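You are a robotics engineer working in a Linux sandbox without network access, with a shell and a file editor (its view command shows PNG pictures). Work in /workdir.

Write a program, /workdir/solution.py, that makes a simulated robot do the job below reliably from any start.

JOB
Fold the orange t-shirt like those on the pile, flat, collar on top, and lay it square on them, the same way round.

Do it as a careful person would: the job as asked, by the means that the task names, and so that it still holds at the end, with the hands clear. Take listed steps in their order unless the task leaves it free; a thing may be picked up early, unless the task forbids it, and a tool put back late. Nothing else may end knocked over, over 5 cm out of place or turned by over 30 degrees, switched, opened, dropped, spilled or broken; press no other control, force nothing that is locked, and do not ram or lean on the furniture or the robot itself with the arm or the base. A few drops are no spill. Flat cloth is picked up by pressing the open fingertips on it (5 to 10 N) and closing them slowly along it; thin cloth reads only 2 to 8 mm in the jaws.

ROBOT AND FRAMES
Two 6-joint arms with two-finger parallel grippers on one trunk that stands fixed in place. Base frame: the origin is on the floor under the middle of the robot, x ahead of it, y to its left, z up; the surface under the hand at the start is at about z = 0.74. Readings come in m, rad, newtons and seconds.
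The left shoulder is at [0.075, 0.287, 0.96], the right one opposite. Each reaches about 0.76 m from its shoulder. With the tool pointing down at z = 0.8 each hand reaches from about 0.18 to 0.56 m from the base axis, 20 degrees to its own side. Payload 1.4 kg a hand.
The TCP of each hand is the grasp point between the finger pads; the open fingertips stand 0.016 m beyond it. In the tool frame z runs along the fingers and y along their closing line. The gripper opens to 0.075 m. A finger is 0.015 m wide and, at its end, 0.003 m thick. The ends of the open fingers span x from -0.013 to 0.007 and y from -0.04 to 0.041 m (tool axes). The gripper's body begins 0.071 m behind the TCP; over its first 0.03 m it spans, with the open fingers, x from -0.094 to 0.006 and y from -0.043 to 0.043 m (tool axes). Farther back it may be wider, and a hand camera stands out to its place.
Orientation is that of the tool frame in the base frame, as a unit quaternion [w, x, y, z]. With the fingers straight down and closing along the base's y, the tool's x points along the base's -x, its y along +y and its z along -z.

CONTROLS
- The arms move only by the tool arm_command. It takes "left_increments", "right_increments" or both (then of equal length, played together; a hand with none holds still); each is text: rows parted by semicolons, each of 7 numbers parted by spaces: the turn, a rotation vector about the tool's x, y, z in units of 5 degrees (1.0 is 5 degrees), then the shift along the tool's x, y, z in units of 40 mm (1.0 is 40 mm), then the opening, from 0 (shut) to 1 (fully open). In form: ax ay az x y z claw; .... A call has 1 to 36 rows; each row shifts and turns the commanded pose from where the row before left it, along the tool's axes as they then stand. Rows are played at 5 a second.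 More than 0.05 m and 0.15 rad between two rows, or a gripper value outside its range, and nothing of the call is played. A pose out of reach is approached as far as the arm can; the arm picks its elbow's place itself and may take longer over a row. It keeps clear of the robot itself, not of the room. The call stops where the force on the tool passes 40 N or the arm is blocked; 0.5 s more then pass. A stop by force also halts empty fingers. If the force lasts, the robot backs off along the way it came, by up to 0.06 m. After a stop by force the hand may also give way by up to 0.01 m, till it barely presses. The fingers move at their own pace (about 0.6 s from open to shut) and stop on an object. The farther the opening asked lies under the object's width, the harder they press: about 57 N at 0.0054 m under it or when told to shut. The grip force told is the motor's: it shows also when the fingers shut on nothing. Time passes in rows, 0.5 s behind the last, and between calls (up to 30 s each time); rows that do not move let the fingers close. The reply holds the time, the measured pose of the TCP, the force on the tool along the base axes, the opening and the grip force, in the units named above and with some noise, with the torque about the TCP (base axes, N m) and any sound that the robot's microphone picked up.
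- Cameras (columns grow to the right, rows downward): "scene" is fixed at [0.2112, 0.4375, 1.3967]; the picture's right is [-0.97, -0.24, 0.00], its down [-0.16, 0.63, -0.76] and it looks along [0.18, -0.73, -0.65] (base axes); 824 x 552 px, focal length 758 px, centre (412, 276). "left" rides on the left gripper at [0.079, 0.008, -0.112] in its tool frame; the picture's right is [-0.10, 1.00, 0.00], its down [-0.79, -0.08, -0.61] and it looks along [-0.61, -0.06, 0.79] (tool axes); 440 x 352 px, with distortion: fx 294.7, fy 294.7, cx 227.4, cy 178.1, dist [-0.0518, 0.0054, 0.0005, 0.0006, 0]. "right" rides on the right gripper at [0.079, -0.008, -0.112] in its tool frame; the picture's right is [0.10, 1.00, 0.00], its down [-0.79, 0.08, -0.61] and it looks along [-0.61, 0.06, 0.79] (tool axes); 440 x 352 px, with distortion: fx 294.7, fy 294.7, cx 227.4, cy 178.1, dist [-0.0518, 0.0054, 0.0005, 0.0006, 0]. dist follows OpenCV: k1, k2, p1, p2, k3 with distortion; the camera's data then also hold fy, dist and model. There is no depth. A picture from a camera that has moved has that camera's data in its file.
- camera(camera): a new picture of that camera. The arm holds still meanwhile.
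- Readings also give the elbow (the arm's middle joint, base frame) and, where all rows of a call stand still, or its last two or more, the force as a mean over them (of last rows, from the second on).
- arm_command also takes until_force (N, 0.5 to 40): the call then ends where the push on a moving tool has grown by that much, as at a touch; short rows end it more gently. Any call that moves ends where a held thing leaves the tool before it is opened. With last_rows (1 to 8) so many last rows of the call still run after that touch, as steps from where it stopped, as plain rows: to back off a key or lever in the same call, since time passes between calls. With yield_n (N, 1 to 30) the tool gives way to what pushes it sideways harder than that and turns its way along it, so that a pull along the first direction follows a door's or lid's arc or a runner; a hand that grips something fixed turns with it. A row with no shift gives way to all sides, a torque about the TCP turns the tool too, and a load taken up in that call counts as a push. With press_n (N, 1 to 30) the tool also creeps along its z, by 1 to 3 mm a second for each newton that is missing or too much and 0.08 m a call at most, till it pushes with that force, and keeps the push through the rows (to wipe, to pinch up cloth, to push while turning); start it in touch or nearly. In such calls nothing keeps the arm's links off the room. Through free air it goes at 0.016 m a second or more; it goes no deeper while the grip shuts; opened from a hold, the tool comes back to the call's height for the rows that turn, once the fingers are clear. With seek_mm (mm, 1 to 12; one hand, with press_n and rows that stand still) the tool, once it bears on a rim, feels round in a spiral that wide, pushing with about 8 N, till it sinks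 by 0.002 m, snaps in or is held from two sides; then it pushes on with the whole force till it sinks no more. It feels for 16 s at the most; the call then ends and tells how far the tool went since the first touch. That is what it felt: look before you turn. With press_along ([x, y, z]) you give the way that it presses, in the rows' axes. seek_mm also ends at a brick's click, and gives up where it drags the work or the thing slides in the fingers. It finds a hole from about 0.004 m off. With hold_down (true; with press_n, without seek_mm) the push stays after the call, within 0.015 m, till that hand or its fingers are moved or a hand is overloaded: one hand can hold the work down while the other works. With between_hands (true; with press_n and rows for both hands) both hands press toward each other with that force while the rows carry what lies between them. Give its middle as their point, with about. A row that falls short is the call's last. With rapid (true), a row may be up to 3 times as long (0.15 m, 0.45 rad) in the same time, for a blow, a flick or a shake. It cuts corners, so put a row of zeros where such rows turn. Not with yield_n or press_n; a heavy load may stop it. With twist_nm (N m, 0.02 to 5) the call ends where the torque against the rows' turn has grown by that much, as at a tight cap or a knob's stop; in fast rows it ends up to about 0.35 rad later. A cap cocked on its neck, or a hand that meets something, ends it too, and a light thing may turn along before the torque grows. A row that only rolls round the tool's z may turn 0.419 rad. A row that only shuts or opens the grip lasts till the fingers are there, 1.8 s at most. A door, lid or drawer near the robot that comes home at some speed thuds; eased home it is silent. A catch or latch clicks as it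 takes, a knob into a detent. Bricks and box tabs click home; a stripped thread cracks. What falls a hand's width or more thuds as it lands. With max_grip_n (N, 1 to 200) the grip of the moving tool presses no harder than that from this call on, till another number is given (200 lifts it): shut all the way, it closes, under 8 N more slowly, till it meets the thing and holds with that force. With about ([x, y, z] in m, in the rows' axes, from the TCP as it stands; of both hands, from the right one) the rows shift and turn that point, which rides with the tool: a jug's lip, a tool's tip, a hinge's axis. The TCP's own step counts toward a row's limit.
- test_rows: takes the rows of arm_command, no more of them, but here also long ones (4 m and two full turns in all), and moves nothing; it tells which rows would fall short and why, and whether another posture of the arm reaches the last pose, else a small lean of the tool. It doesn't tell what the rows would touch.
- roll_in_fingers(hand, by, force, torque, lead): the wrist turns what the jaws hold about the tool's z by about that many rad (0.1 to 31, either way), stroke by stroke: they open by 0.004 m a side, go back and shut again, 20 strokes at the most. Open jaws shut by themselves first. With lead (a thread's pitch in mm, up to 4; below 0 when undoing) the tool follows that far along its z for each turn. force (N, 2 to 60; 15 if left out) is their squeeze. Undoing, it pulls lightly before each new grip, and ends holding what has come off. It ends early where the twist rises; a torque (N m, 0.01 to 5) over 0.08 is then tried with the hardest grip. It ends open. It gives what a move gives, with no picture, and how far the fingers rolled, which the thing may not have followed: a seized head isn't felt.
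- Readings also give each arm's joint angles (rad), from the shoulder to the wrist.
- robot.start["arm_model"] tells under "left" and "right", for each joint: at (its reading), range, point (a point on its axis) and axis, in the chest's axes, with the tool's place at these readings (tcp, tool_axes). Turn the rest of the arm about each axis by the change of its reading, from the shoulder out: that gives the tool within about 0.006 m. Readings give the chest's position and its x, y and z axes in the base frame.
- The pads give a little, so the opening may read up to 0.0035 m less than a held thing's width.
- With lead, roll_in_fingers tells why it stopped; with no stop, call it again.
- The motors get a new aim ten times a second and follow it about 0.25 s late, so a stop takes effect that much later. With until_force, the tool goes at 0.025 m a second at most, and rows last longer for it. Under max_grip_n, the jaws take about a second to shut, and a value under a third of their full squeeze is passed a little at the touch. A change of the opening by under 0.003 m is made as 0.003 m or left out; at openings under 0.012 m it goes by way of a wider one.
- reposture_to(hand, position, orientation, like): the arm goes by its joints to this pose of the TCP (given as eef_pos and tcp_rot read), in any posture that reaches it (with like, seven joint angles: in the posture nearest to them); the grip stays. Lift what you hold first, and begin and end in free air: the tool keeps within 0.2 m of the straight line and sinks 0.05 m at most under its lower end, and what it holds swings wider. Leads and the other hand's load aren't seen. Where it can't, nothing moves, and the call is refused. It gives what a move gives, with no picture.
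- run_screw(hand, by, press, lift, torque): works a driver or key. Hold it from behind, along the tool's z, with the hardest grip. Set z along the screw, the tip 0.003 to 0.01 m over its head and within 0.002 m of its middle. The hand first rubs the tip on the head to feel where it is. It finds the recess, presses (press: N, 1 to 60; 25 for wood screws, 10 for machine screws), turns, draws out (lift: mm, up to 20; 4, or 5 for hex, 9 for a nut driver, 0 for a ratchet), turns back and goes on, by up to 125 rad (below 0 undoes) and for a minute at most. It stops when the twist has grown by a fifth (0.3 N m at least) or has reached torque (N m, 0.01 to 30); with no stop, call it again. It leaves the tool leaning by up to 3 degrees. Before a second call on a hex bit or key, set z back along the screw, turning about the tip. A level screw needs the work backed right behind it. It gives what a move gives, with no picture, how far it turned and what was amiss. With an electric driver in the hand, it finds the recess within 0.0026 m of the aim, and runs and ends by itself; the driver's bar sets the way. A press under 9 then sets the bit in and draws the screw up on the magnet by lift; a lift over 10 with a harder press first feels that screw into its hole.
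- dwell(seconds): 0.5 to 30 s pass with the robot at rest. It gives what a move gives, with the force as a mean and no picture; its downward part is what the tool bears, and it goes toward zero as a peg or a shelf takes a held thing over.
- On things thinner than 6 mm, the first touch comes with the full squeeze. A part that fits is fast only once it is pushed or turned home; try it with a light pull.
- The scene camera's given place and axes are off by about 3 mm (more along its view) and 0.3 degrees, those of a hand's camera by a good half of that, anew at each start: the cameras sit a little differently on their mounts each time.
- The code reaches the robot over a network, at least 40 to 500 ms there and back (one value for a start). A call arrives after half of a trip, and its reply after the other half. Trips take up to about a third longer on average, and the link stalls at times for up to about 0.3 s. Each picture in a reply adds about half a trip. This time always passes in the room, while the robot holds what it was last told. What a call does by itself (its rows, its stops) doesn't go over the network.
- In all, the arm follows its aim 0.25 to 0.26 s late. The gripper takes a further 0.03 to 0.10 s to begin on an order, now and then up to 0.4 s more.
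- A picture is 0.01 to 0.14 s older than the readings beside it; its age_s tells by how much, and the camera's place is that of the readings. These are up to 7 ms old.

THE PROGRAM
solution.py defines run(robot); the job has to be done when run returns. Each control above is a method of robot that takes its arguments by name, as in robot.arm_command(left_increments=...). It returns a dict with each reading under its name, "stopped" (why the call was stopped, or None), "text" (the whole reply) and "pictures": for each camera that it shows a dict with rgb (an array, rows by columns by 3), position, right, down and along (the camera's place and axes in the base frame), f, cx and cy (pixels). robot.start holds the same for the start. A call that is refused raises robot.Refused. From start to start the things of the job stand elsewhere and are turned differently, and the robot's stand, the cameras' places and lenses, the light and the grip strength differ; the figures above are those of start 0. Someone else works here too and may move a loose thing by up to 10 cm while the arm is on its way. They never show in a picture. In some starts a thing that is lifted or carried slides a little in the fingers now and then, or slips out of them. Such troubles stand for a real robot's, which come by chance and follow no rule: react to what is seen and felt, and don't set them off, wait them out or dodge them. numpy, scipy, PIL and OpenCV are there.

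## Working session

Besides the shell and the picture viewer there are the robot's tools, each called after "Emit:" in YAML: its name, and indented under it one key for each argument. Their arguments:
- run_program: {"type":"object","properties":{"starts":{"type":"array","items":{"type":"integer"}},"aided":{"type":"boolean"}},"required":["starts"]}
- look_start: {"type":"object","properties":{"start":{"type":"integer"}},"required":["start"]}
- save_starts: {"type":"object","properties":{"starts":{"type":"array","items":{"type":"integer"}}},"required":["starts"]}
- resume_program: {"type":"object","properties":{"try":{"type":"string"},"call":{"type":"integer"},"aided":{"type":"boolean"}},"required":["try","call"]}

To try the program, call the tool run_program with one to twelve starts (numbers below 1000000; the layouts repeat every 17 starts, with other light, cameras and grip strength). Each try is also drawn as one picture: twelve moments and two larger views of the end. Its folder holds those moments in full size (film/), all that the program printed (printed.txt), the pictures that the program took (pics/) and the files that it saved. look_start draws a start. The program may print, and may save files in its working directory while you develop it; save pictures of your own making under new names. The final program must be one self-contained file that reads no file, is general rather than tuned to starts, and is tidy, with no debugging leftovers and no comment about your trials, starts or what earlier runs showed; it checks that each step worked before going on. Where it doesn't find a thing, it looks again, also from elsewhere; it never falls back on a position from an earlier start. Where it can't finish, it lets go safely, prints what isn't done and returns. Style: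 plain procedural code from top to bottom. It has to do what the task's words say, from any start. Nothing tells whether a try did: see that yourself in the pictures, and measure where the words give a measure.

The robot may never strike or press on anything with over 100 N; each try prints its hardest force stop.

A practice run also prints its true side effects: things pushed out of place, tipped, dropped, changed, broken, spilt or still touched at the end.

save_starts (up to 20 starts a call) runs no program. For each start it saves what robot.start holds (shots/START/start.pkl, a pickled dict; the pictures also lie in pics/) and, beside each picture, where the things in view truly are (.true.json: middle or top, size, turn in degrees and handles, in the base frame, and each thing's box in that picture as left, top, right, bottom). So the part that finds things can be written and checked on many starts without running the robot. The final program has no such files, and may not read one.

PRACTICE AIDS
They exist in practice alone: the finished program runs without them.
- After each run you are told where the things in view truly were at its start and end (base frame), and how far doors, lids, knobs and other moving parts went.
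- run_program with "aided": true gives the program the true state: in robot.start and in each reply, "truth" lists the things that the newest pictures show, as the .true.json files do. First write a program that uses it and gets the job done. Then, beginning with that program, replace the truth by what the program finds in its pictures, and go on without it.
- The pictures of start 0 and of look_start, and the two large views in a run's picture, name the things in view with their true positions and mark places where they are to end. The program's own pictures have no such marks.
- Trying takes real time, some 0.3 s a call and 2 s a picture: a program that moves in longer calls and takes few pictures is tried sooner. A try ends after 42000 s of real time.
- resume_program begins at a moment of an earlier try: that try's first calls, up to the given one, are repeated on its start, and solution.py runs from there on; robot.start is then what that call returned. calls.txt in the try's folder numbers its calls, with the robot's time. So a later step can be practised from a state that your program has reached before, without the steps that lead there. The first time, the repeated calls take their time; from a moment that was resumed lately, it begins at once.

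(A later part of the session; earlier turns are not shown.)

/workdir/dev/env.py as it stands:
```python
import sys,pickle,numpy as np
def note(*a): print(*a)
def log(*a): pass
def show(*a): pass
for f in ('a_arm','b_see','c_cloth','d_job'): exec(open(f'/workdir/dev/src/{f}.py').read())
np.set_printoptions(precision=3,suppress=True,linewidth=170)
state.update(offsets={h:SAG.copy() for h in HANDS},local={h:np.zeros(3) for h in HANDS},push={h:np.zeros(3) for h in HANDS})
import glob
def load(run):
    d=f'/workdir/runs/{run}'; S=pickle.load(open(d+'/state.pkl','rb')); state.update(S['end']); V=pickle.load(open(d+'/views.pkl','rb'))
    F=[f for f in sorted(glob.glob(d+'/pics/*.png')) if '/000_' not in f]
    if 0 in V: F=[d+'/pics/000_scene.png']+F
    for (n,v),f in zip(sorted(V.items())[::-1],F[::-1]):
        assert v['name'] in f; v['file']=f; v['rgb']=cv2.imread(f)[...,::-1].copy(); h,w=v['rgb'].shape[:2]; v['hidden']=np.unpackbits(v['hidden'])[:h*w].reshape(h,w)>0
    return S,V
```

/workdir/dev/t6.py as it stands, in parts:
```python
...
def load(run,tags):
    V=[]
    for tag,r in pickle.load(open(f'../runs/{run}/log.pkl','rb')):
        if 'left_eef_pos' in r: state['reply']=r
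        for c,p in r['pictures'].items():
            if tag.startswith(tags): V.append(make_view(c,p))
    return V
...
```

Emit:
run_program:
  starts: [225,226,227,228,229,230,231,232,233,234,235,236]

```text
start 225: the program ran to its end; ended at 271 s after 126 calls; force stops 0; side effects: none; picture: runs/150_start225/film.png
truly, at the start (base frame, m): orange t-shirt middle [0.507, 0.004, 0.742], its own corners (two of the hem, then the upper outer ends) [[0.251, -0.184, 0.742], [0.243, 0.18, 0.743], [0.628, 0.281, 0.743], [0.64, -0.268, 0.743]], the middle of its top edge [0.731, 0.009, 0.742], 100% lying open; folded blue t-shirt middle [0.45, 0.527, 0.771], turned -87.0 degrees; folded grey t-shirt middle [0.453, 0.53, 0.75], turned -88.0 degrees
truly, at the end (base frame, m): orange t-shirt middle [0.45, 0.545, 0.796], its own corners (two of the hem, then the upper outer ends) [[0.556, 0.572, 0.791], [0.544, 0.537, 0.798], [0.472, 0.578, 0.793], [0.458, 0.523, 0.79]], the middle of its top edge [0.554, 0.553, 0.79], 24% lying open; folded blue t-shirt middle [0.446, 0.545, 0.771], turned -87.0 degrees; folded grey t-shirt middle [0.453, 0.531, 0.75], turned -88.0 degrees
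The t-shirt lies folded on the pile.

start 226: the program ran to its end; ended at 303 s after 120 calls; force stops 0; side effects: none; picture: runs/150_start226/film.png
truly, at the start (base frame, m): orange t-shirt middle [0.437, -0.114, 0.742], its own corners (two of the hem, then the upper outer ends) [[0.185, -0.307, 0.742], [0.17, 0.058, 0.742], [0.552, 0.166, 0.743], [0.575, -0.383, 0.743]], the middle of its top edge [0.661, -0.105, 0.742], 100% lying open; folded blue t-shirt middle [0.362, 0.375, 0.771], turned -90.0 degrees; folded grey t-shirt middle [0.362, 0.376, 0.75], turned -92.0 degrees
truly, at the end (base frame, m): orange t-shirt middle [0.37, 0.381, 0.793], its own corners (two of the hem, then the upper outer ends) [[0.488, 0.407, 0.796], [0.485, 0.388, 0.792], [0.413, 0.44, 0.799], [0.36, 0.353, 0.797]], the middle of its top edge [0.478, 0.387, 0.794], 25% lying open; folded blue t-shirt middle [0.363, 0.391, 0.771], turned -91.0 degrees; folded grey t-shirt middle [0.363, 0.377, 0.75], turned -92.0 degrees
The t-shirt lies folded on the pile.

start 227: the program ran to its end; ended at 259 s after 117 calls; force stops 0; side effects: none; picture: runs/150_start227/film.png
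truly, at the start (base frame, m): orange t-shirt middle [0.501, -0.103, 0.742], its own corners (two of the hem, then the upper outer ends) [[0.242, -0.287, 0.742], [0.24, 0.078, 0.743], [0.626, 0.172, 0.743], [0.629, -0.377, 0.743]], the middle of its top edge [0.725, -0.102, 0.742], 100% lying open; folded blue t-shirt middle [0.526, 0.375, 0.771], turned -115.0 degrees; folded grey t-shirt middle [0.527, 0.379, 0.75], turned -116.0 degrees
truly, at the end (base frame, m): orange t-shirt middle [0.534, 0.391, 0.794], its own corners (two of the hem, then the upper outer ends) [[0.636, 0.366, 0.794], [0.638, 0.353, 0.788], [0.581, 0.428, 0.801], [0.551, 0.359, 0.791]], the middle of its top edge [0.631, 0.341, 0.792], 25% lying open; folded blue t-shirt middle [0.532, 0.392, 0.771], turned -113.0 degrees; folded grey t-shirt middle [0.527, 0.38, 0.75], turned -116.0 degrees
The t-shirt lies folded on the pile.

start 228: the program ran to its end; ended at 239 s after 116 calls; force stops 0; side effects: none; picture: runs/150_start228/film.png
truly, at the start (base frame, m): orange t-shirt middle [0.456, -0.008, 0.742], its own corners (two of the hem, then the upper outer ends) [[0.211, -0.21, 0.742], [0.183, 0.154, 0.742], [0.562, 0.275, 0.743], [0.603, -0.272, 0.743]], the middle of its top edge [0.679, 0.008, 0.742], 100% lying open; folded blue t-shirt middle [0.434, 0.428, 0.771], turned -89.0 degrees; folded grey t-shirt middle [0.435, 0.429, 0.75], turned -90.0 degrees
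truly, at the end (base frame, m): orange t-shirt middle [0.431, 0.453, 0.795], its own corners (two of the hem, then the upper outer ends) [[0.54, 0.493, 0.79], [0.54, 0.448, 0.789], [0.471, 0.507, 0.802], [0.419, 0.435, 0.802]], the middle of its top edge [0.54, 0.457, 0.791], 24% lying open; folded blue t-shirt middle [0.436, 0.452, 0.771], turned -90.0 degrees; folded grey t-shirt middle [0.435, 0.435, 0.75], turned -90.0 degrees
The t-shirt lies folded on the pile.

start 229: the program ran to its end; ended at 240 s after 117 calls; force stops 0; side effects: none; picture: runs/150_start229/film.png
truly, at the start (base frame, m): orange t-shirt middle [0.452, -0.016, 0.742], its own corners (two of the hem, then the upper outer ends) [[0.175, -0.171, 0.742], [0.212, 0.192, 0.742], [0.606, 0.244, 0.742], [0.55, -0.302, 0.742]], the middle of its top edge [0.675, -0.039, 0.742], 100% lying open; folded blue t-shirt middle [0.303, 0.45, 0.771], turned -76.0 degrees; folded grey t-shirt middle [0.306, 0.458, 0.75], turned -77.0 degrees
truly, at the end (base frame, m): orange t-shirt middle [0.293, 0.464, 0.794], its own corners (two of the hem, then the upper outer ends) [[0.39, 0.491, 0.795], [0.382, 0.491, 0.789], [0.335, 0.537, 0.795], [0.316, 0.425, 0.791]], the middle of its top edge [0.403, 0.485, 0.784], 24% lying open; folded blue t-shirt middle [0.304, 0.461, 0.771], turned -77.0 degrees; folded grey t-shirt middle [0.306, 0.46, 0.75], turned -77.0 degrees
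The t-shirt lies folded on the pile.

start 230: the program ran to its end; ended at 274 s after 125 calls; force stops 0; side effects: none; picture: runs/150_start230/film.png
truly, at the start (base frame, m): orange t-shirt middle [0.447, -0.016, 0.742], its own corners (two of the hem, then the upper outer ends) [[0.176, -0.181, 0.742], [0.2, 0.183, 0.742], [0.591, 0.25, 0.743], [0.556, -0.298, 0.743]], the middle of its top edge [0.67, -0.03, 0.742], 100% lying open; folded blue t-shirt middle [0.502, 0.432, 0.771], turned -68.0 degrees; folded grey t-shirt middle [0.504, 0.435, 0.75], turned -70.0 degrees
truly, at the end (base frame, m): orange t-shirt middle [0.489, 0.437, 0.794], its own corners (two of the hem, then the upper outer ends) [[0.582, 0.503, 0.791], [0.596, 0.48, 0.792], [0.511, 0.495, 0.797], [0.484, 0.414, 0.791]], the middle of its top edge [0.589, 0.475, 0.795], 25% lying open; folded blue t-shirt middle [0.498, 0.44, 0.771], turned -67.0 degrees
The t-shirt lies folded on the pile.

start 231: the program ran to its end; ended at 266 s after 127 calls; force stops 0; side effects: none; picture: runs/150_start231/film.png
truly, at the start (base frame, m): orange t-shirt middle [0.523, -0.108, 0.742], its own corners (two of the hem, then the upper outer ends) [[0.249, -0.268, 0.742], [0.279, 0.095, 0.742], [0.672, 0.155, 0.743], [0.627, -0.392, 0.742]], the middle of its top edge [0.746, -0.126, 0.742], 100% lying open
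truly, at the end (base frame, m): orange t-shirt middle [0.536, 0.39, 0.794], its own corners (two of the hem, then the upper outer ends) [[0.627, 0.364, 0.787], [0.633, 0.347, 0.792], [0.603, 0.416, 0.8], [0.524, 0.395, 0.797]], the middle of its top edge [0.645, 0.365, 0.809], 26% lying open; folded blue t-shirt middle [0.541, 0.388, 0.771], turned -110.0 degrees; folded grey t-shirt middle [0.536, 0.381, 0.75], turned -109.0 degrees
The t-shirt lies folded on the pile.

start 232: the program ran to its end; ended at 258 s after 116 calls; force stops 0; side effects: none; picture: runs/150_start232/film.png
truly, at the start (base frame, m): orange t-shirt middle [0.481, -0.057, 0.742], its own corners (two of the hem, then the upper outer ends) [[0.204, -0.212, 0.742], [0.241, 0.151, 0.742], [0.635, 0.203, 0.743], [0.579, -0.343, 0.743]], the middle of its top edge [0.704, -0.08, 0.742], 100% lying open; folded blue t-shirt middle [0.399, 0.404, 0.771], turned -69.0 degrees; folded grey t-shirt middle [0.401, 0.408, 0.75], turned -70.0 degrees
truly, at the end (base frame, m): orange t-shirt middle [0.382, 0.42, 0.793], its own corners (two of the hem, then the upper outer ends) [[0.479, 0.484, 0.792], [0.486, 0.466, 0.788], [0.412, 0.48, 0.805], [0.363, 0.394, 0.791]], the middle of its top edge [0.487, 0.465, 0.792], 26% lying open; folded blue t-shirt middle [0.387, 0.423, 0.771], turned -65.0 degrees; folded grey t-shirt middle [0.4, 0.41, 0.75], turned -70.0 degrees
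The t-shirt lies folded on the pile.

start 233: the program ran to its end; ended at 243 s after 117 calls; force stops 0; side effects: none; picture: runs/150_start233/film.png
truly, at the start (base frame, m): orange t-shirt middle [0.462, -0.022, 0.742], its own corners (two of the hem, then the upper outer ends) [[0.199, -0.2, 0.742], [0.205, 0.164, 0.743], [0.593, 0.25, 0.743], [0.585, -0.299, 0.743]], the middle of its top edge [0.686, -0.026, 0.742], 100% lying open; folded blue t-shirt middle [0.442, 0.472, 0.771], turned -91.0 degrees; folded grey t-shirt middle [0.442, 0.472, 0.75], turned -93.0 degrees
truly, at the end (base frame, m): orange t-shirt middle [0.437, 0.487, 0.794], its own corners (two of the hem, then the upper outer ends) [[0.541, 0.503, 0.793], [0.545, 0.499, 0.792], [0.479, 0.519, 0.797], [0.422, 0.469, 0.792]], the middle of its top edge [0.541, 0.469, 0.802], 25% lying open; folded blue t-shirt middle [0.442, 0.48, 0.771], turned -91.0 degrees; folded grey t-shirt middle [0.442, 0.473, 0.75], turned -93.0 degrees
The t-shirt lies folded on the pile.

start 234: the program ran to its end; ended at 266 s after 128 calls; force stops 0; side effects: none; picture: runs/150_start234/film.png
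truly, at the start (base frame, m): orange t-shirt middle [0.542, -0.135, 0.742], its own corners (two of the hem, then the upper outer ends) [[0.253, -0.266, 0.742], [0.321, 0.093, 0.743], [0.717, 0.111, 0.742], [0.615, -0.428, 0.743]], the middle of its top edge [0.762, -0.177, 0.742], 100% lying open; folded blue t-shirt middle [0.427, 0.36, 0.771], turned -117.0 degrees; folded grey t-shirt middle [0.428, 0.365, 0.75], turned -118.0 degrees
truly, at the end (base frame, m): orange t-shirt middle [0.427, 0.369, 0.795], its own corners (two of the hem, then the upper outer ends) [[0.529, 0.339, 0.788], [0.501, 0.289, 0.799], [0.498, 0.415, 0.806], [0.417, 0.351, 0.794]], the middle of its top edge [0.518, 0.306, 0.793], 23% lying open; folded blue t-shirt middle [0.43, 0.363, 0.771], turned -118.0 degrees; folded grey t-shirt middle [0.428, 0.365, 0.75], turned -118.0 degrees
The t-shirt lies folded on the pile.

start 235: the program ran to its end; ended at 271 s after 117 calls; force stops 0; side effects: none; picture: runs/150_start235/film.png
truly, at the start (base frame, m): orange t-shirt middle [0.443, -0.125, 0.742], its own corners (two of the hem, then the upper outer ends) [[0.194, -0.322, 0.742], [0.173, 0.043, 0.743], [0.554, 0.157, 0.743], [0.585, -0.391, 0.743]], the middle of its top edge [0.667, -0.112, 0.742], 100% lying open; folded blue t-shirt middle [0.461, 0.351, 0.771], turned -99.0 degrees; folded grey t-shirt middle [0.462, 0.345, 0.75], turned -100.0 degrees
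truly, at the end (base frame, m): orange t-shirt middle [0.459, 0.369, 0.793], its own corners (two of the hem, then the upper outer ends) [[0.58, 0.379, 0.796], [0.57, 0.367, 0.79], [0.508, 0.413, 0.801], [0.46, 0.33, 0.79]], the middle of its top edge [0.553, 0.344, 0.792], 25% lying open; folded blue t-shirt middle [0.463, 0.358, 0.771], turned -99.0 degrees
The t-shirt lies folded on the pile.

start 236: the program ran to its end; ended at 269 s after 116 calls; force stops 0; side effects: none; picture: runs/150_start236/film.png
truly, at the start (base frame, m): orange t-shirt middle [0.493, -0.005, 0.742], its own corners (two of the hem, then the upper outer ends) [[0.231, -0.184, 0.742], [0.236, 0.181, 0.743], [0.624, 0.267, 0.743], [0.616, -0.282, 0.743]], the middle of its top edge [0.717, -0.009, 0.742], 100% lying open; folded blue t-shirt middle [0.515, 0.451, 0.771], turned -72.0 degrees; folded grey t-shirt middle [0.517, 0.458, 0.75], turned -74.0 degrees
truly, at the end (base frame, m): orange t-shirt middle [0.506, 0.47, 0.794], its own corners (two of the hem, then the upper outer ends) [[0.606, 0.511, 0.791], [0.631, 0.493, 0.789], [0.512, 0.526, 0.795], [0.518, 0.46, 0.79]], the middle of its top edge [0.615, 0.484, 0.796], 26% lying open; folded blue t-shirt middle [0.507, 0.472, 0.771], turned -71.0 degrees; folded grey t-shirt middle [0.516, 0.46, 0.75], turned -73.0 degrees
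The t-shirt lies folded on the pile.
```

```bash
cd /workdir/dev; python3 fin2.py /tmp/f.png 380 '150*'; python3 t49.py '150*'; cmp /workdir/solution.py old/final_150.py && echo same
```

```text
150_start225 [231. 219. 228. 218.   2. 187. 207. 219.] 
150_start226 [241. 212. 237. 211.   3. 194. 208. 209.] 
150_start227 [237. 210. 234. 209.   5. 193. 202. 209.] 
150_start228 [238. 223. 238. 223.  -2. 193. 211. 222.] 
150_start229 [258. 215. 240. 204. -10. 189. 200. 205.] 
150_start230 [244. 222. 244. 222.   0. 197. 216. 222.] 
150_start231 [231. 203. 231. 203.   0. 194. 200. 203.] 
150_start232 [242. 205. 241. 205.   0. 194. 203. 205.] 
150_start233 [229. 210. 225. 212.   4. 193. 207. 208.] 
150_start234 [230. 195. 228. 192.   2. 184. 191. 189.] 
150_start235 [236. 206. 233. 205.   2. 185. 199. 206.] 
150_start236 [247. 215. 243. 215.  -3. 193. 205. 215.] 
mean [239. 211. 235. 210.   0. 191. 204. 209.] sd [8. 8. 6. 8. 4. 4. 6. 9.]
same
```

View /tmp/f.png

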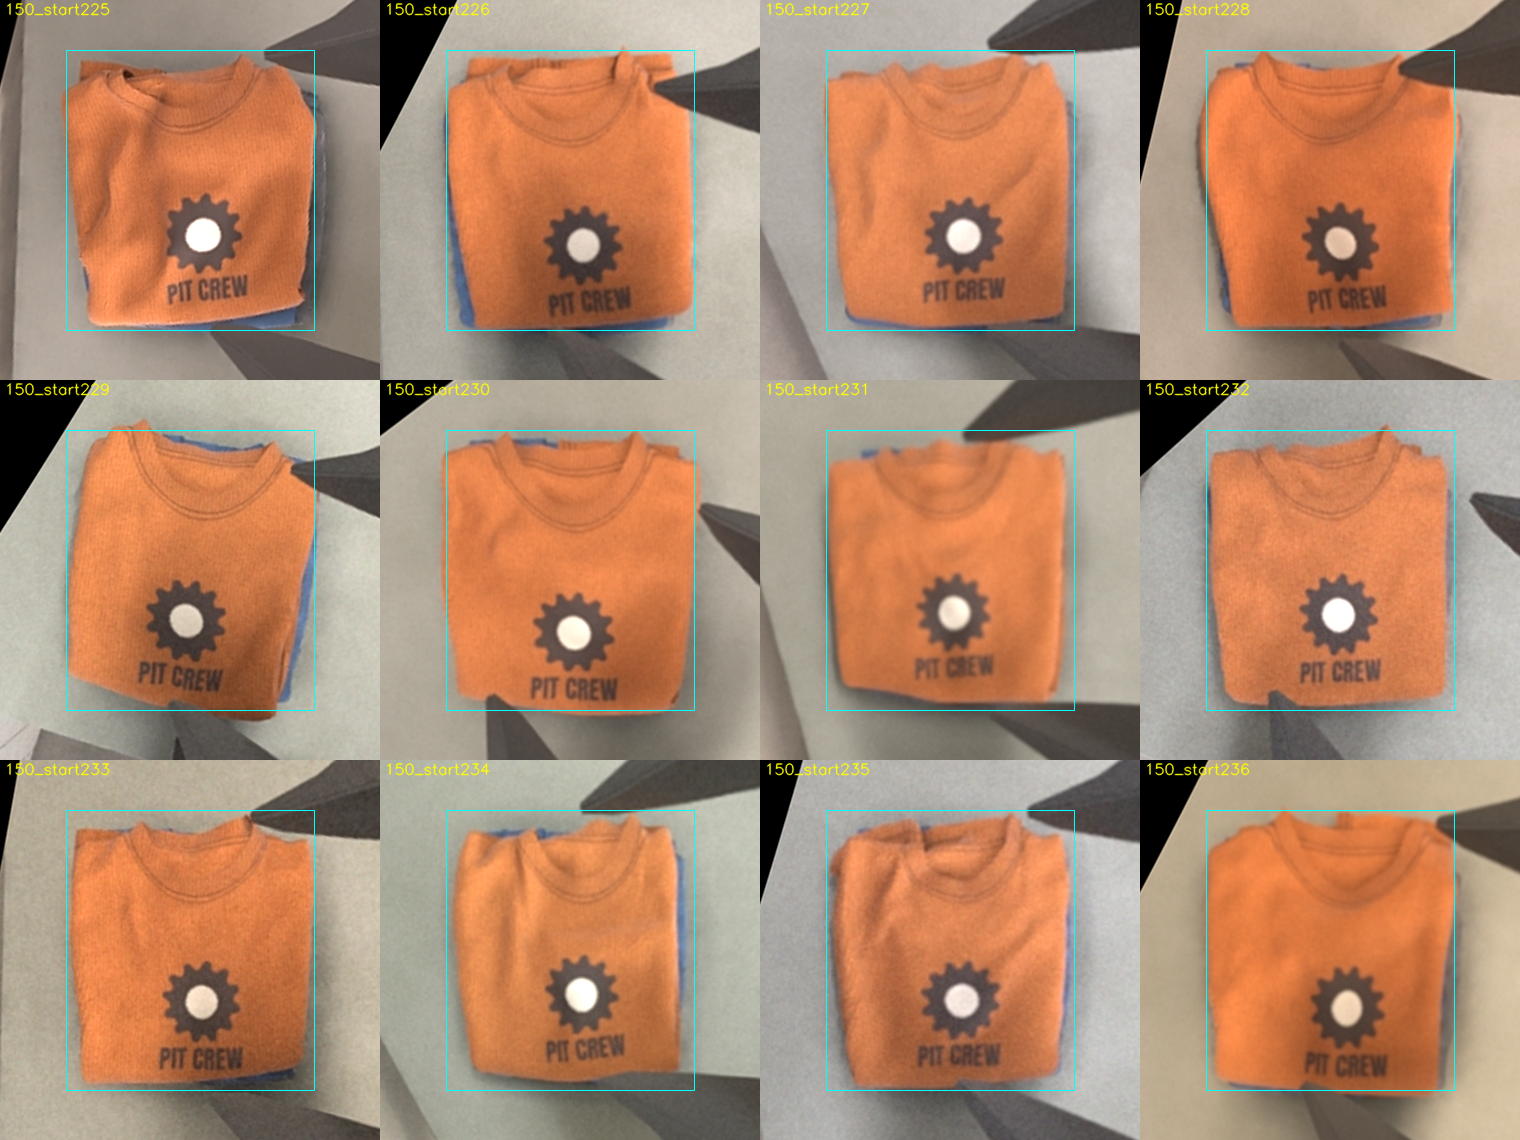

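```bash
cd /workdir/dev; python3 t52.py '150*'; cat t52.py | head -40; ls -d /workdir/*/150_start229 /workdir/150_start229 2>/dev/null; ls /workdir
```

```text
150_start225 L [ 96 113 122] R [-92 -96 -99] fold [ -98 -114] top [115 113] ext [ 122  -99 -114  121] mid 7 4 [228. 206.]
150_start226 L [ 87 105 110] R [-107 -105 -102] fold [ -99 -110] top [132 125] ext [ 110 -107 -110  135] mid -2 12 [228. 205.]
150_start227 L [100 109 117] R [-95 -95 -93] fold [-106 -108] top [118 114] ext [ 117  -95 -112  128] mid 7 4 [228. 205.]
150_start228 L [ 98 123 126] R [-99 -92 -96] fold [-104 -119] top [105 120] ext [ 127  -99 -119  121] mid 10 0 [229. 205.]
150_start229 L [103 108 105] R [-88 -93 -99] fold [-126 -113] top [112 122] ext [ 108  -99 -127  123] mid 6 -1 [230. 207.]
150_start230 L [ 98 111 113] R [-103 -108 -110] fold [-121 -114] top [118 117] ext [ 114 -111 -123  123] mid 0 0 [235. 210.]
150_start231 L [ 99 106 108] R [-96 -96 -96] fold [-118 -109] top [105  99] ext [ 108  -98 -120  113] mid 4 -6 [224. 199.]
150_start232 L [102 111 111] R [-93 -93 -94] fold [-115 -120] top [105 105] ext [ 111  -94 -121  121] mid 7 -6 [226. 202.]
150_start233 L [ 94 105 105] R [ -99 -104 -104] fold [-101 -113] top [107 106] ext [ 106 -105 -113  120] mid 0 0 [223. 201.]
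150_start234 L [ 91 102 102] R [-93 -91 -89] fold [-104 -105] top [112 105] ext [ 103  -93 -112  119] mid 4 2 [223. 199.]
150_start235 L [ 95 105 108] R [-90 -96 -99] fold [-110 -116] top [110 111] ext [ 108  -99 -118  119] mid 4 -1 [226. 203.]
150_start236 L [105 116 118] R [-89 -93 -99] fold [-118 -114] top [123 118] ext [ 118  -99 -119  125] mid 10 2 [230. 207.]
[  97.  110.  112.  -95.  -97.  -98. -110. -113.  114.  113.  113. -100. -117.  122.]
[5. 6. 7. 6. 5. 5. 9. 4. 8. 8. 7. 5. 5. 5.]
# edges of the orange shirt in the last picture, in the frame of the blue one as seen from the same pose earlier
from env import *
import glob,json,re
from fake import PILES
def load(f):
    p=json.load(open(f[:-3]+'json')); p['rgb']=cv2.imread(f)[...,::-1].copy(); return make_view('x',p)
def contour(v,col,z):
    m=cv2.morphologyEx(col(v['rgb']).astype('u1'),cv2.MORPH_OPEN,np.ones((3,3),'u1')); c=max(cv2.findContours(m,cv2.RETR_EXTERNAL,cv2.CHAIN_APPROX_NONE)[0],key=cv2.contourArea)[:,0]
    return on_plane(rays(v,c+0.5),v['pose'],z)[0]
def pile_of(d):
    fs=sorted(glob.glob(d+'/pics/*left.png')); pos=[np.array(json.load(open(f[:-3]+'json'))['position']) for f in fs]
    same=[f for f,p in zip(fs[:-1],pos) if np.linalg.norm(p-pos[-1])<0.012]
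    for f in same[::-1]:
        v=load(f)
        if blue(v['rgb']).mean()>0.08: break
    else: return None,None
    q=PILES[int(d.split('start')[1])%17]; fr=np.array([q[0],q[1],np.radians(q[2]),1])
    x=fit_form([v],'folded',fr,blue,0.021); return x,fs[-1]
if __name__=='__main__':
  A=[]
  for d in [k for a in sys.argv[1:] for k in sorted(glob.glob('/workdir/runs/'+a))]:
    if 'neither' in open(d+'/printed.txt').read(): continue
    x,last=pile_of(d)
    if x is None: print(d,'none'); continue
    Q=within(contour(load(last),orange,0.793),x['frame'])*1000
    st=[Q[np.abs(Q[:,0]-s)<12,1] for s in (-80,0,70)]; al=[Q[np.abs(Q[:,1]-s)<12,0] for s in (-70,70)]
    e=np.r_[[s.max() for s in st],[s.min() for s in st],[a.min() for a in al],[a.max() for a in al],Q[:,1].max(),Q[:,1].min(),Q[:,0].min(),Q[:,0].max()].round().astype(int); A.append(e)
    print(d.split('/')[-1],'L',e[:3],'R',e[3:6],'fold',e[6:8],'top',e[8:10],'ext',e[10:],'mid',round(e[:6].mean()),round(e[6:10].mean()),(x['outline'][2]*2000).round())
  print(np.mean(A,0).round(),np.std(A,0).round(),sep='\n')
/workdir/runs/150_start229
__pycache__
dev
pics
runs
shots
solution.py
start0
```

```bash
cd /workdir/runs; ls 150_start229 150_start229/film; for s in 225 226 228 229; do echo $s; cat 150_start$s/printed.txt | tail -5; done
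```

```text
150_start229:
calls.txt
film
film.png
pics
printed.txt
solution.py

150_start229/film:
00_0s.png
01_17s.png
02_36s.png
03_47s.png
04_70s.png
05_89s.png
06_107s.png
07_129s.png
08_162s.png
09_180s.png
10_213s.png
11_240s.png
225
The t-shirt lies folded on the pile.
226
The t-shirt lies folded on the pile.
228
The t-shirt lies folded on the pile.
229
The t-shirt lies folded on the pile.
```

```bash
cd /workdir/dev; python3 - <<'E'
import cv2,numpy as np
im=cv2.imread('/workdir/runs/150_start229/film.png'); print(im.shape)
E
```

```text
(1000, 1280, 3)
```

View /workdir/runs/150_start229/film.png

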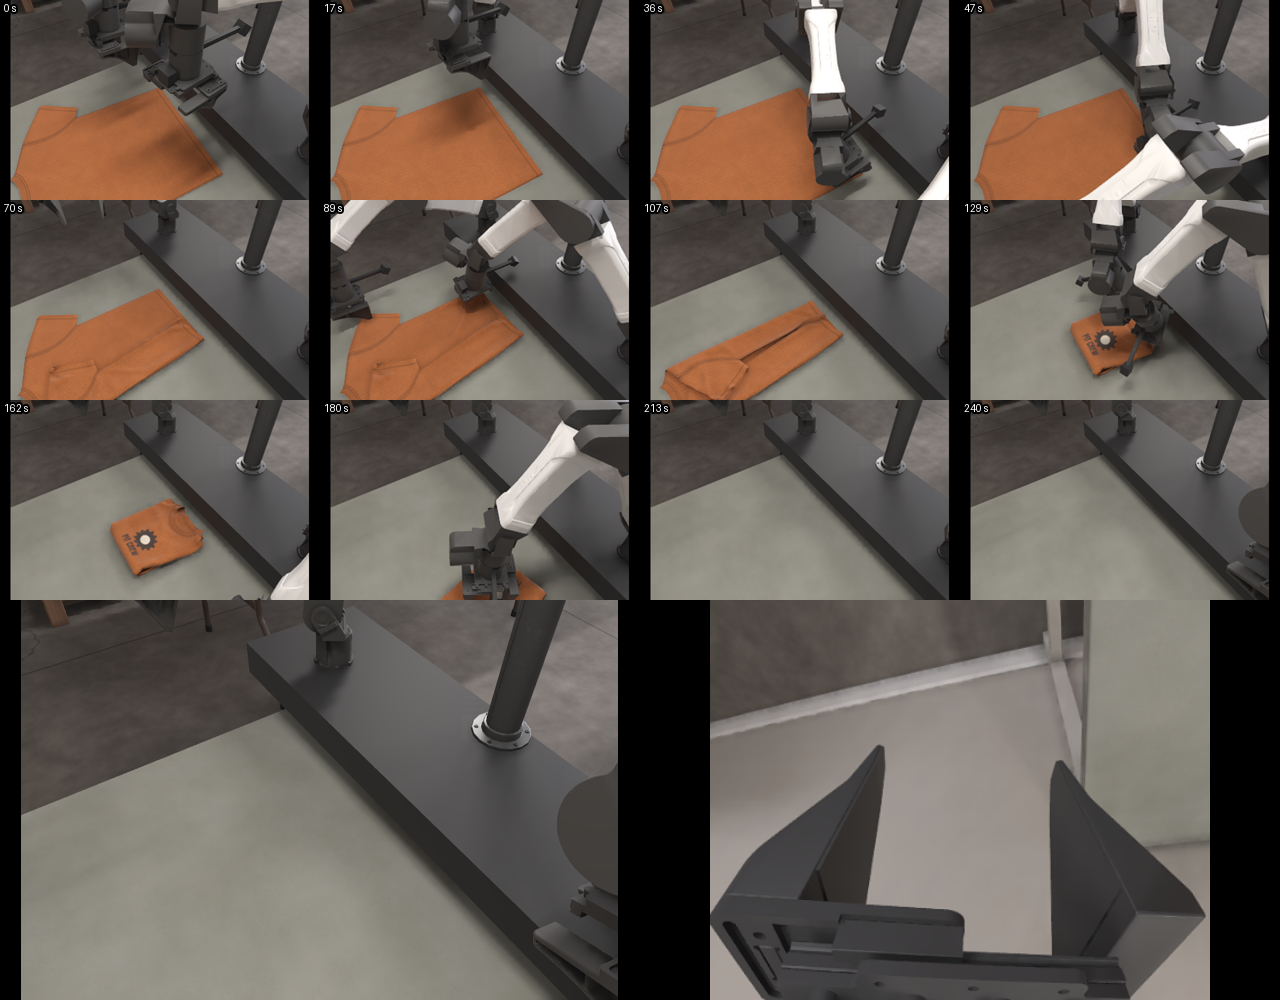

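```bash
cd /workdir/dev; python3 - <<'E'
import glob,json,cv2,numpy as np
rows=[]
for s in (229,228,226,225):
    d='/workdir/runs/150_start%d'%s
    fs=sorted(glob.glob(d+'/pics/*left.png')); pos=[np.array(json.load(open(f[:-3]+'json'))['position']) for f in fs]
    same=[f for f,p in zip(fs,pos) if np.linalg.norm(p-pos[-1])<0.012]
    print(s,[f.split('/')[-1] for f in same])
    rows.append(np.vstack([cv2.imread(same[0]),cv2.imread(same[-1])]))
cv2.imwrite('/tmp/g.png',np.hstack(rows))
E
```

```text
229 ['019_left.png', '097_left.png', '105_left.png', '116_left.png', '135_left.png', '147_left.png']
228 ['019_left.png', '098_left.png', '106_left.png', '117_left.png', '134_left.png', '146_left.png']
226 ['019_left.png', '102_left.png', '110_left.png', '121_left.png', '140_left.png', '152_left.png']
225 ['019_left.png', '110_left.png', '118_left.png', '129_left.png', '146_left.png', '158_left.png']
```

View /tmp/g.png

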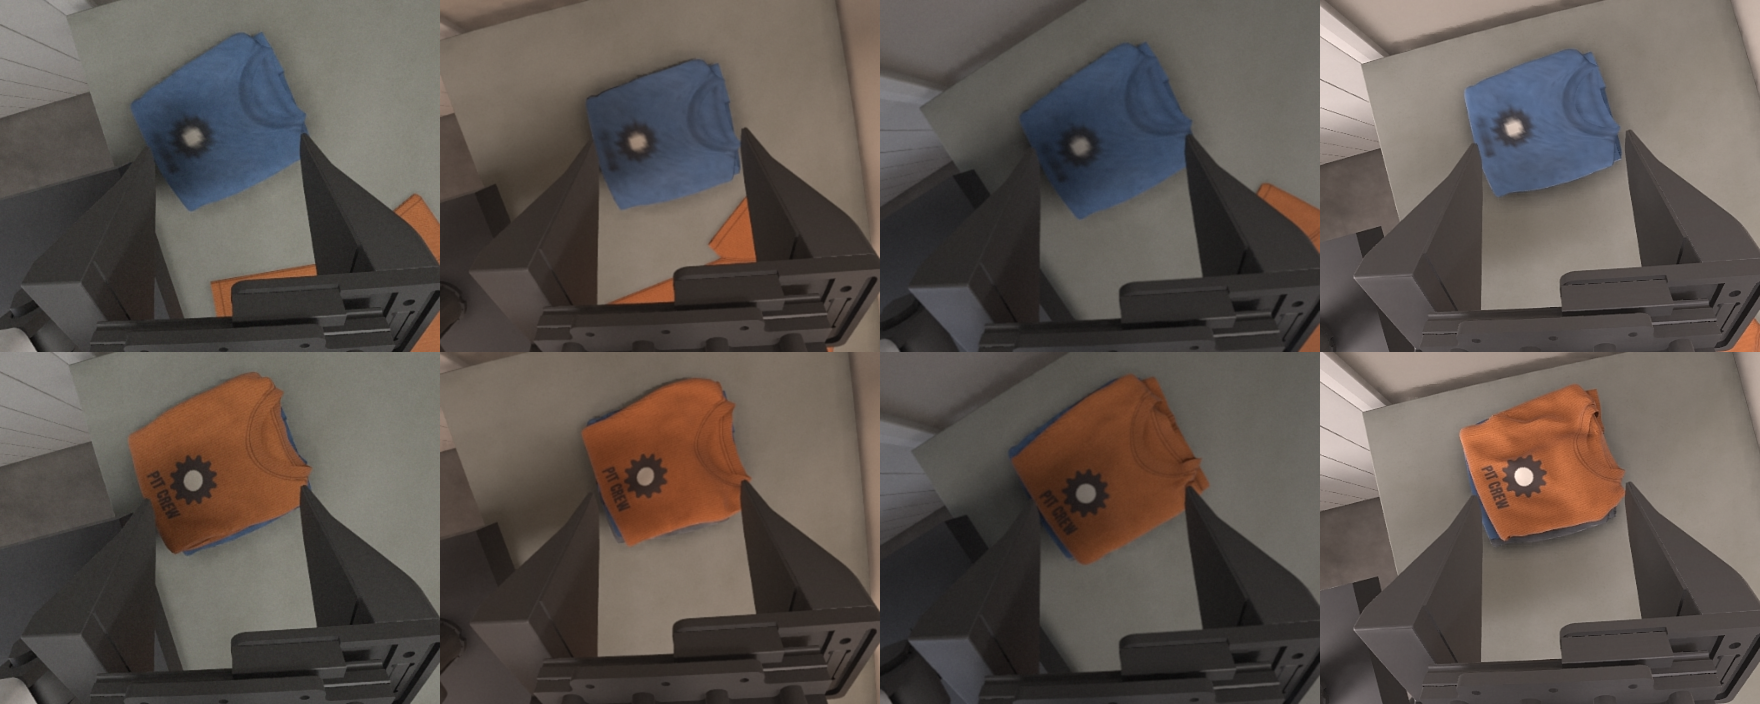

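Emit:
run_program:
  starts: [237,238,239,240,241,254,255,256,257,258,249,251]

```text
start 237: the program ran to its end; ended at 255 s after 117 calls; force stops 0; side effects: none; picture: runs/151_start237/film.png
truly, at the start (base frame, m): orange t-shirt middle [0.457, -0.112, 0.742], its own corners (two of the hem, then the upper outer ends) [[0.193, -0.289, 0.742], [0.201, 0.075, 0.742], [0.589, 0.159, 0.743], [0.578, -0.389, 0.742]], the middle of its top edge [0.681, -0.117, 0.742], 100% lying open; folded blue t-shirt middle [0.356, 0.334, 0.771], turned -98.0 degrees; folded grey t-shirt middle [0.357, 0.328, 0.75], turned -100.0 degrees
truly, at the end (base frame, m): orange t-shirt middle [0.357, 0.348, 0.793], its own corners (two of the hem, then the upper outer ends) [[0.474, 0.358, 0.796], [0.464, 0.343, 0.791], [0.401, 0.387, 0.796], [0.346, 0.319, 0.795]], the middle of its top edge [0.472, 0.337, 0.792], 25% lying open; folded grey t-shirt middle [0.357, 0.33, 0.75], turned -100.0 degrees
The t-shirt lies folded on the pile.

start 238: the program ran to its end; ended at 277 s after 133 calls; force stops 0; side effects: none; picture: runs/151_start238/film.png
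truly, at the start (base frame, m): orange t-shirt middle [0.457, -0.049, 0.742], its own corners (two of the hem, then the upper outer ends) [[0.19, -0.221, 0.742], [0.205, 0.144, 0.742], [0.594, 0.221, 0.743], [0.573, -0.328, 0.743]], the middle of its top edge [0.681, -0.057, 0.742], 100% lying open; folded blue t-shirt middle [0.383, 0.349, 0.771], turned -95.0 degrees; folded grey t-shirt middle [0.383, 0.346, 0.75], turned -96.0 degrees
truly, at the end (base frame, m): orange t-shirt middle [0.394, 0.358, 0.793], its own corners (two of the hem, then the upper outer ends) [[0.509, 0.355, 0.801], [0.503, 0.356, 0.791], [0.45, 0.411, 0.799], [0.419, 0.334, 0.79]], the middle of its top edge [0.499, 0.348, 0.804], 25% lying open; folded blue t-shirt middle [0.387, 0.358, 0.771], turned -96.0 degrees; folded grey t-shirt middle [0.383, 0.347, 0.75], turned -96.0 degrees
Trying again: the arm fell short of its way (out of reach).
The t-shirt lies folded on the pile.

start 239: the program ran to its end; ended at 251 s after 115 calls; force stops 0; side effects: none; picture: runs/151_start239/film.png
truly, at the start (base frame, m): orange t-shirt middle [0.442, -0.038, 0.742], its own corners (two of the hem, then the upper outer ends) [[0.187, -0.227, 0.742], [0.178, 0.138, 0.742], [0.562, 0.24, 0.743], [0.576, -0.309, 0.743]], the middle of its top edge [0.666, -0.032, 0.742], 100% lying open; folded blue t-shirt middle [0.422, 0.395, 0.771], turned -94.0 degrees; folded grey t-shirt middle [0.422, 0.392, 0.75], turned -96.0 degrees
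truly, at the end (base frame, m): orange t-shirt middle [0.42, 0.401, 0.793], its own corners (two of the hem, then the upper outer ends) [[0.532, 0.402, 0.797], [0.533, 0.385, 0.793], [0.454, 0.443, 0.796], [0.43, 0.377, 0.79]], the middle of its top edge [0.529, 0.397, 0.797], 25% lying open
The t-shirt lies folded on the pile.

start 240: the program ran to its end; ended at 275 s after 131 calls; force stops 0; side effects: none; picture: runs/151_start240/film.png
truly, at the start (base frame, m): orange t-shirt middle [0.436, -0.041, 0.742], its own corners (two of the hem, then the upper outer ends) [[0.176, -0.223, 0.742], [0.177, 0.142, 0.743], [0.563, 0.233, 0.743], [0.562, -0.316, 0.743]], the middle of its top edge [0.66, -0.042, 0.742], 100% lying open; folded blue t-shirt middle [0.388, 0.411, 0.771], turned -61.0 degrees; folded grey t-shirt middle [0.388, 0.412, 0.75], turned -63.0 degrees
truly, at the end (base frame, m): orange t-shirt middle [0.38, 0.426, 0.794], its own corners (two of the hem, then the upper outer ends) [[0.457, 0.504, 0.795], [0.471, 0.483, 0.791], [0.395, 0.495, 0.804], [0.381, 0.407, 0.798]], the middle of its top edge [0.48, 0.478, 0.791], 25% lying open; folded blue t-shirt middle [0.379, 0.425, 0.771], turned -60.0 degrees; folded grey t-shirt middle [0.388, 0.413, 0.75], turned -63.0 degrees
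The t-shirt lies folded on the pile.

start 241: the program ran to its end; ended at 289 s after 139 calls; force stops 0; side effects: none; picture: runs/151_start241/film.png
truly, at the start (base frame, m): orange t-shirt middle [0.514, -0.114, 0.742], its own corners (two of the hem, then the upper outer ends) [[0.252, -0.293, 0.742], [0.257, 0.071, 0.742], [0.644, 0.158, 0.743], [0.637, -0.39, 0.743]], the middle of its top edge [0.738, -0.117, 0.742], 100% lying open; folded blue t-shirt middle [0.501, 0.345, 0.771], turned -96.0 degrees; folded grey t-shirt middle [0.502, 0.341, 0.75], turned -97.0 degrees
truly, at the end (base frame, m): orange t-shirt middle [0.495, 0.357, 0.794], its own corners (two of the hem, then the upper outer ends) [[0.602, 0.345, 0.792], [0.597, 0.331, 0.792], [0.548, 0.387, 0.795], [0.483, 0.337, 0.799]], the middle of its top edge [0.609, 0.339, 0.794], 25% lying open; folded blue t-shirt middle [0.505, 0.352, 0.771], turned -97.0 degrees; folded grey t-shirt middle [0.502, 0.342, 0.75], turned -97.0 degrees
The t-shirt lies folded on the pile.

start 254: the program ran to its end; ended at 300 s after 126 calls; force stops 0; side effects: none; picture: runs/151_start254/film.png
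truly, at the start (base frame, m): orange t-shirt middle [0.457, -0.112, 0.742], its own corners (two of the hem, then the upper outer ends) [[0.193, -0.289, 0.742], [0.201, 0.075, 0.742], [0.589, 0.159, 0.743], [0.578, -0.389, 0.742]], the middle of its top edge [0.681, -0.117, 0.742], 100% lying open; folded blue t-shirt middle [0.356, 0.334, 0.771], turned -98.0 degrees; folded grey t-shirt middle [0.357, 0.328, 0.75], turned -100.0 degrees
truly, at the end (base frame, m): orange t-shirt middle [0.35, 0.341, 0.794], its own corners (two of the hem, then the upper outer ends) [[0.462, 0.329, 0.801], [0.456, 0.316, 0.798], [0.396, 0.376, 0.795], [0.324, 0.324, 0.799]], the middle of its top edge [0.453, 0.309, 0.808], 25% lying open; folded blue t-shirt middle [0.345, 0.349, 0.771], turned -101.0 degrees; folded grey t-shirt middle [0.351, 0.319, 0.75], turned -102.0 degrees
The t-shirt lies folded on the pile.

start 255: the program ran to its end; ended at 247 s after 116 calls; force stops 0; side effects: none; picture: runs/151_start255/film.png
truly, at the start (base frame, m): orange t-shirt middle [0.457, -0.049, 0.742], its own corners (two of the hem, then the upper outer ends) [[0.19, -0.221, 0.742], [0.205, 0.144, 0.742], [0.594, 0.221, 0.743], [0.573, -0.328, 0.743]], the middle of its top edge [0.681, -0.057, 0.742], 100% lying open; folded blue t-shirt middle [0.383, 0.349, 0.771], turned -95.0 degrees; folded grey t-shirt middle [0.383, 0.346, 0.75], turned -96.0 degrees
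truly, at the end (base frame, m): orange t-shirt middle [0.383, 0.366, 0.795], its own corners (two of the hem, then the upper outer ends) [[0.487, 0.365, 0.8], [0.491, 0.367, 0.789], [0.418, 0.399, 0.797], [0.381, 0.348, 0.795]], the middle of its top edge [0.494, 0.354, 0.801], 25% lying open; folded blue t-shirt middle [0.384, 0.369, 0.771], turned -94.0 degrees; folded grey t-shirt middle [0.383, 0.349, 0.75], turned -96.0 degrees
The t-shirt lies folded on the pile.

start 256: the program ran to its end; ended at 240 s after 116 calls; force stops 0; side effects: none; picture: runs/151_start256/film.png
truly, at the start (base frame, m): orange t-shirt middle [0.442, -0.038, 0.742], its own corners (two of the hem, then the upper outer ends) [[0.187, -0.227, 0.742], [0.178, 0.138, 0.742], [0.562, 0.24, 0.743], [0.576, -0.309, 0.743]], the middle of its top edge [0.666, -0.032, 0.742], 100% lying open; folded blue t-shirt middle [0.422, 0.395, 0.771], turned -94.0 degrees; folded grey t-shirt middle [0.422, 0.392, 0.75], turned -96.0 degrees
truly, at the end (base frame, m): orange t-shirt middle [0.423, 0.412, 0.793], its own corners (two of the hem, then the upper outer ends) [[0.525, 0.41, 0.793], [0.528, 0.398, 0.794], [0.478, 0.469, 0.796], [0.426, 0.382, 0.791]], the middle of its top edge [0.54, 0.404, 0.798], 26% lying open; folded blue t-shirt middle [0.424, 0.405, 0.771], turned -95.0 degrees; folded grey t-shirt middle [0.422, 0.393, 0.75], turned -96.0 degrees
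The t-shirt lies folded on the pile.

start 257: the program ran to its end; ended at 276 s after 124 calls; force stops 0; side effects: none; picture: runs/151_start257/film.png
truly, at the start (base frame, m): orange t-shirt middle [0.436, -0.041, 0.742], its own corners (two of the hem, then the upper outer ends) [[0.176, -0.223, 0.742], [0.177, 0.142, 0.743], [0.563, 0.233, 0.743], [0.562, -0.316, 0.743]], the middle of its top edge [0.66, -0.042, 0.742], 100% lying open; folded blue t-shirt middle [0.388, 0.411, 0.771], turned -61.0 degrees; folded grey t-shirt middle [0.388, 0.412, 0.75], turned -63.0 degrees
truly, at the end (base frame, m): orange t-shirt middle [0.373, 0.407, 0.794], its own corners (two of the hem, then the upper outer ends) [[0.453, 0.477, 0.792], [0.459, 0.461, 0.79], [0.389, 0.479, 0.797], [0.383, 0.38, 0.791]], the middle of its top edge [0.476, 0.46, 0.783], 25% lying open; folded blue t-shirt middle [0.367, 0.418, 0.771], turned -65.0 degrees
The t-shirt lies folded on the pile.

start 258: the program ran to its end; ended at 302 s after 134 calls; force stops 0; side effects: none; picture: runs/151_start258/film.png
truly, at the start (base frame, m): orange t-shirt middle [0.514, -0.114, 0.742], its own corners (two of the hem, then the upper outer ends) [[0.252, -0.293, 0.742], [0.257, 0.071, 0.742], [0.644, 0.158, 0.743], [0.637, -0.39, 0.743]], the middle of its top edge [0.738, -0.117, 0.742], 100% lying open; folded blue t-shirt middle [0.501, 0.345, 0.771], turned -96.0 degrees; folded grey t-shirt middle [0.502, 0.341, 0.75], turned -97.0 degrees
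truly, at the end (base frame, m): orange t-shirt middle [0.48, 0.341, 0.794], its own corners (two of the hem, then the upper outer ends) [[0.571, 0.337, 0.796], [0.572, 0.333, 0.79], [0.5, 0.361, 0.794], [0.477, 0.353, 0.794]], the middle of its top edge [0.59, 0.313, 0.78], 27% lying open; folded blue t-shirt middle [0.472, 0.349, 0.771], turned -101.0 degrees; folded grey t-shirt middle [0.495, 0.323, 0.75], turned -99.0 degrees
The t-shirt lies folded on the pile.

start 249: the program ran to its end; ended at 273 s after 116 calls; force stops 0; side effects: none; picture: runs/151_start249/film.png
truly, at the start (base frame, m): orange t-shirt middle [0.481, -0.057, 0.742], its own corners (two of the hem, then the upper outer ends) [[0.204, -0.212, 0.742], [0.241, 0.151, 0.742], [0.635, 0.203, 0.743], [0.579, -0.343, 0.743]], the middle of its top edge [0.704, -0.08, 0.742], 100% lying open; folded blue t-shirt middle [0.399, 0.404, 0.771], turned -69.0 degrees; folded grey t-shirt middle [0.401, 0.408, 0.75], turned -70.0 degrees
truly, at the end (base frame, m): orange t-shirt middle [0.385, 0.426, 0.794], its own corners (two of the hem, then the upper outer ends) [[0.472, 0.499, 0.789], [0.479, 0.466, 0.788], [0.407, 0.476, 0.799], [0.377, 0.407, 0.79]], the middle of its top edge [0.491, 0.475, 0.784], 27% lying open; folded blue t-shirt middle [0.389, 0.419, 0.771], turned -66.0 degrees; folded grey t-shirt middle [0.399, 0.411, 0.75], turned -69.0 degrees
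The t-shirt lies folded on the pile.

start 251: the program ran to its end; ended at 295 s after 137 calls; force stops 0; side effects: none; picture: runs/151_start251/film.png
truly, at the start (base frame, m): orange t-shirt middle [0.542, -0.135, 0.742], its own corners (two of the hem, then the upper outer ends) [[0.253, -0.266, 0.742], [0.321, 0.093, 0.743], [0.717, 0.111, 0.742], [0.615, -0.428, 0.743]], the middle of its top edge [0.762, -0.177, 0.742], 100% lying open; folded blue t-shirt middle [0.427, 0.36, 0.771], turned -117.0 degrees; folded grey t-shirt middle [0.428, 0.365, 0.75], turned -118.0 degrees
truly, at the end (base frame, m): orange t-shirt middle [0.437, 0.383, 0.794], its own corners (two of the hem, then the upper outer ends) [[0.542, 0.353, 0.79], [0.534, 0.319, 0.791], [0.47, 0.407, 0.796], [0.417, 0.385, 0.795]], the middle of its top edge [0.519, 0.323, 0.792], 26% lying open; folded blue t-shirt middle [0.434, 0.367, 0.771], turned -119.0 degrees; folded grey t-shirt middle [0.428, 0.365, 0.75], turned -118.0 degrees
The t-shirt lies folded on the pile.
```

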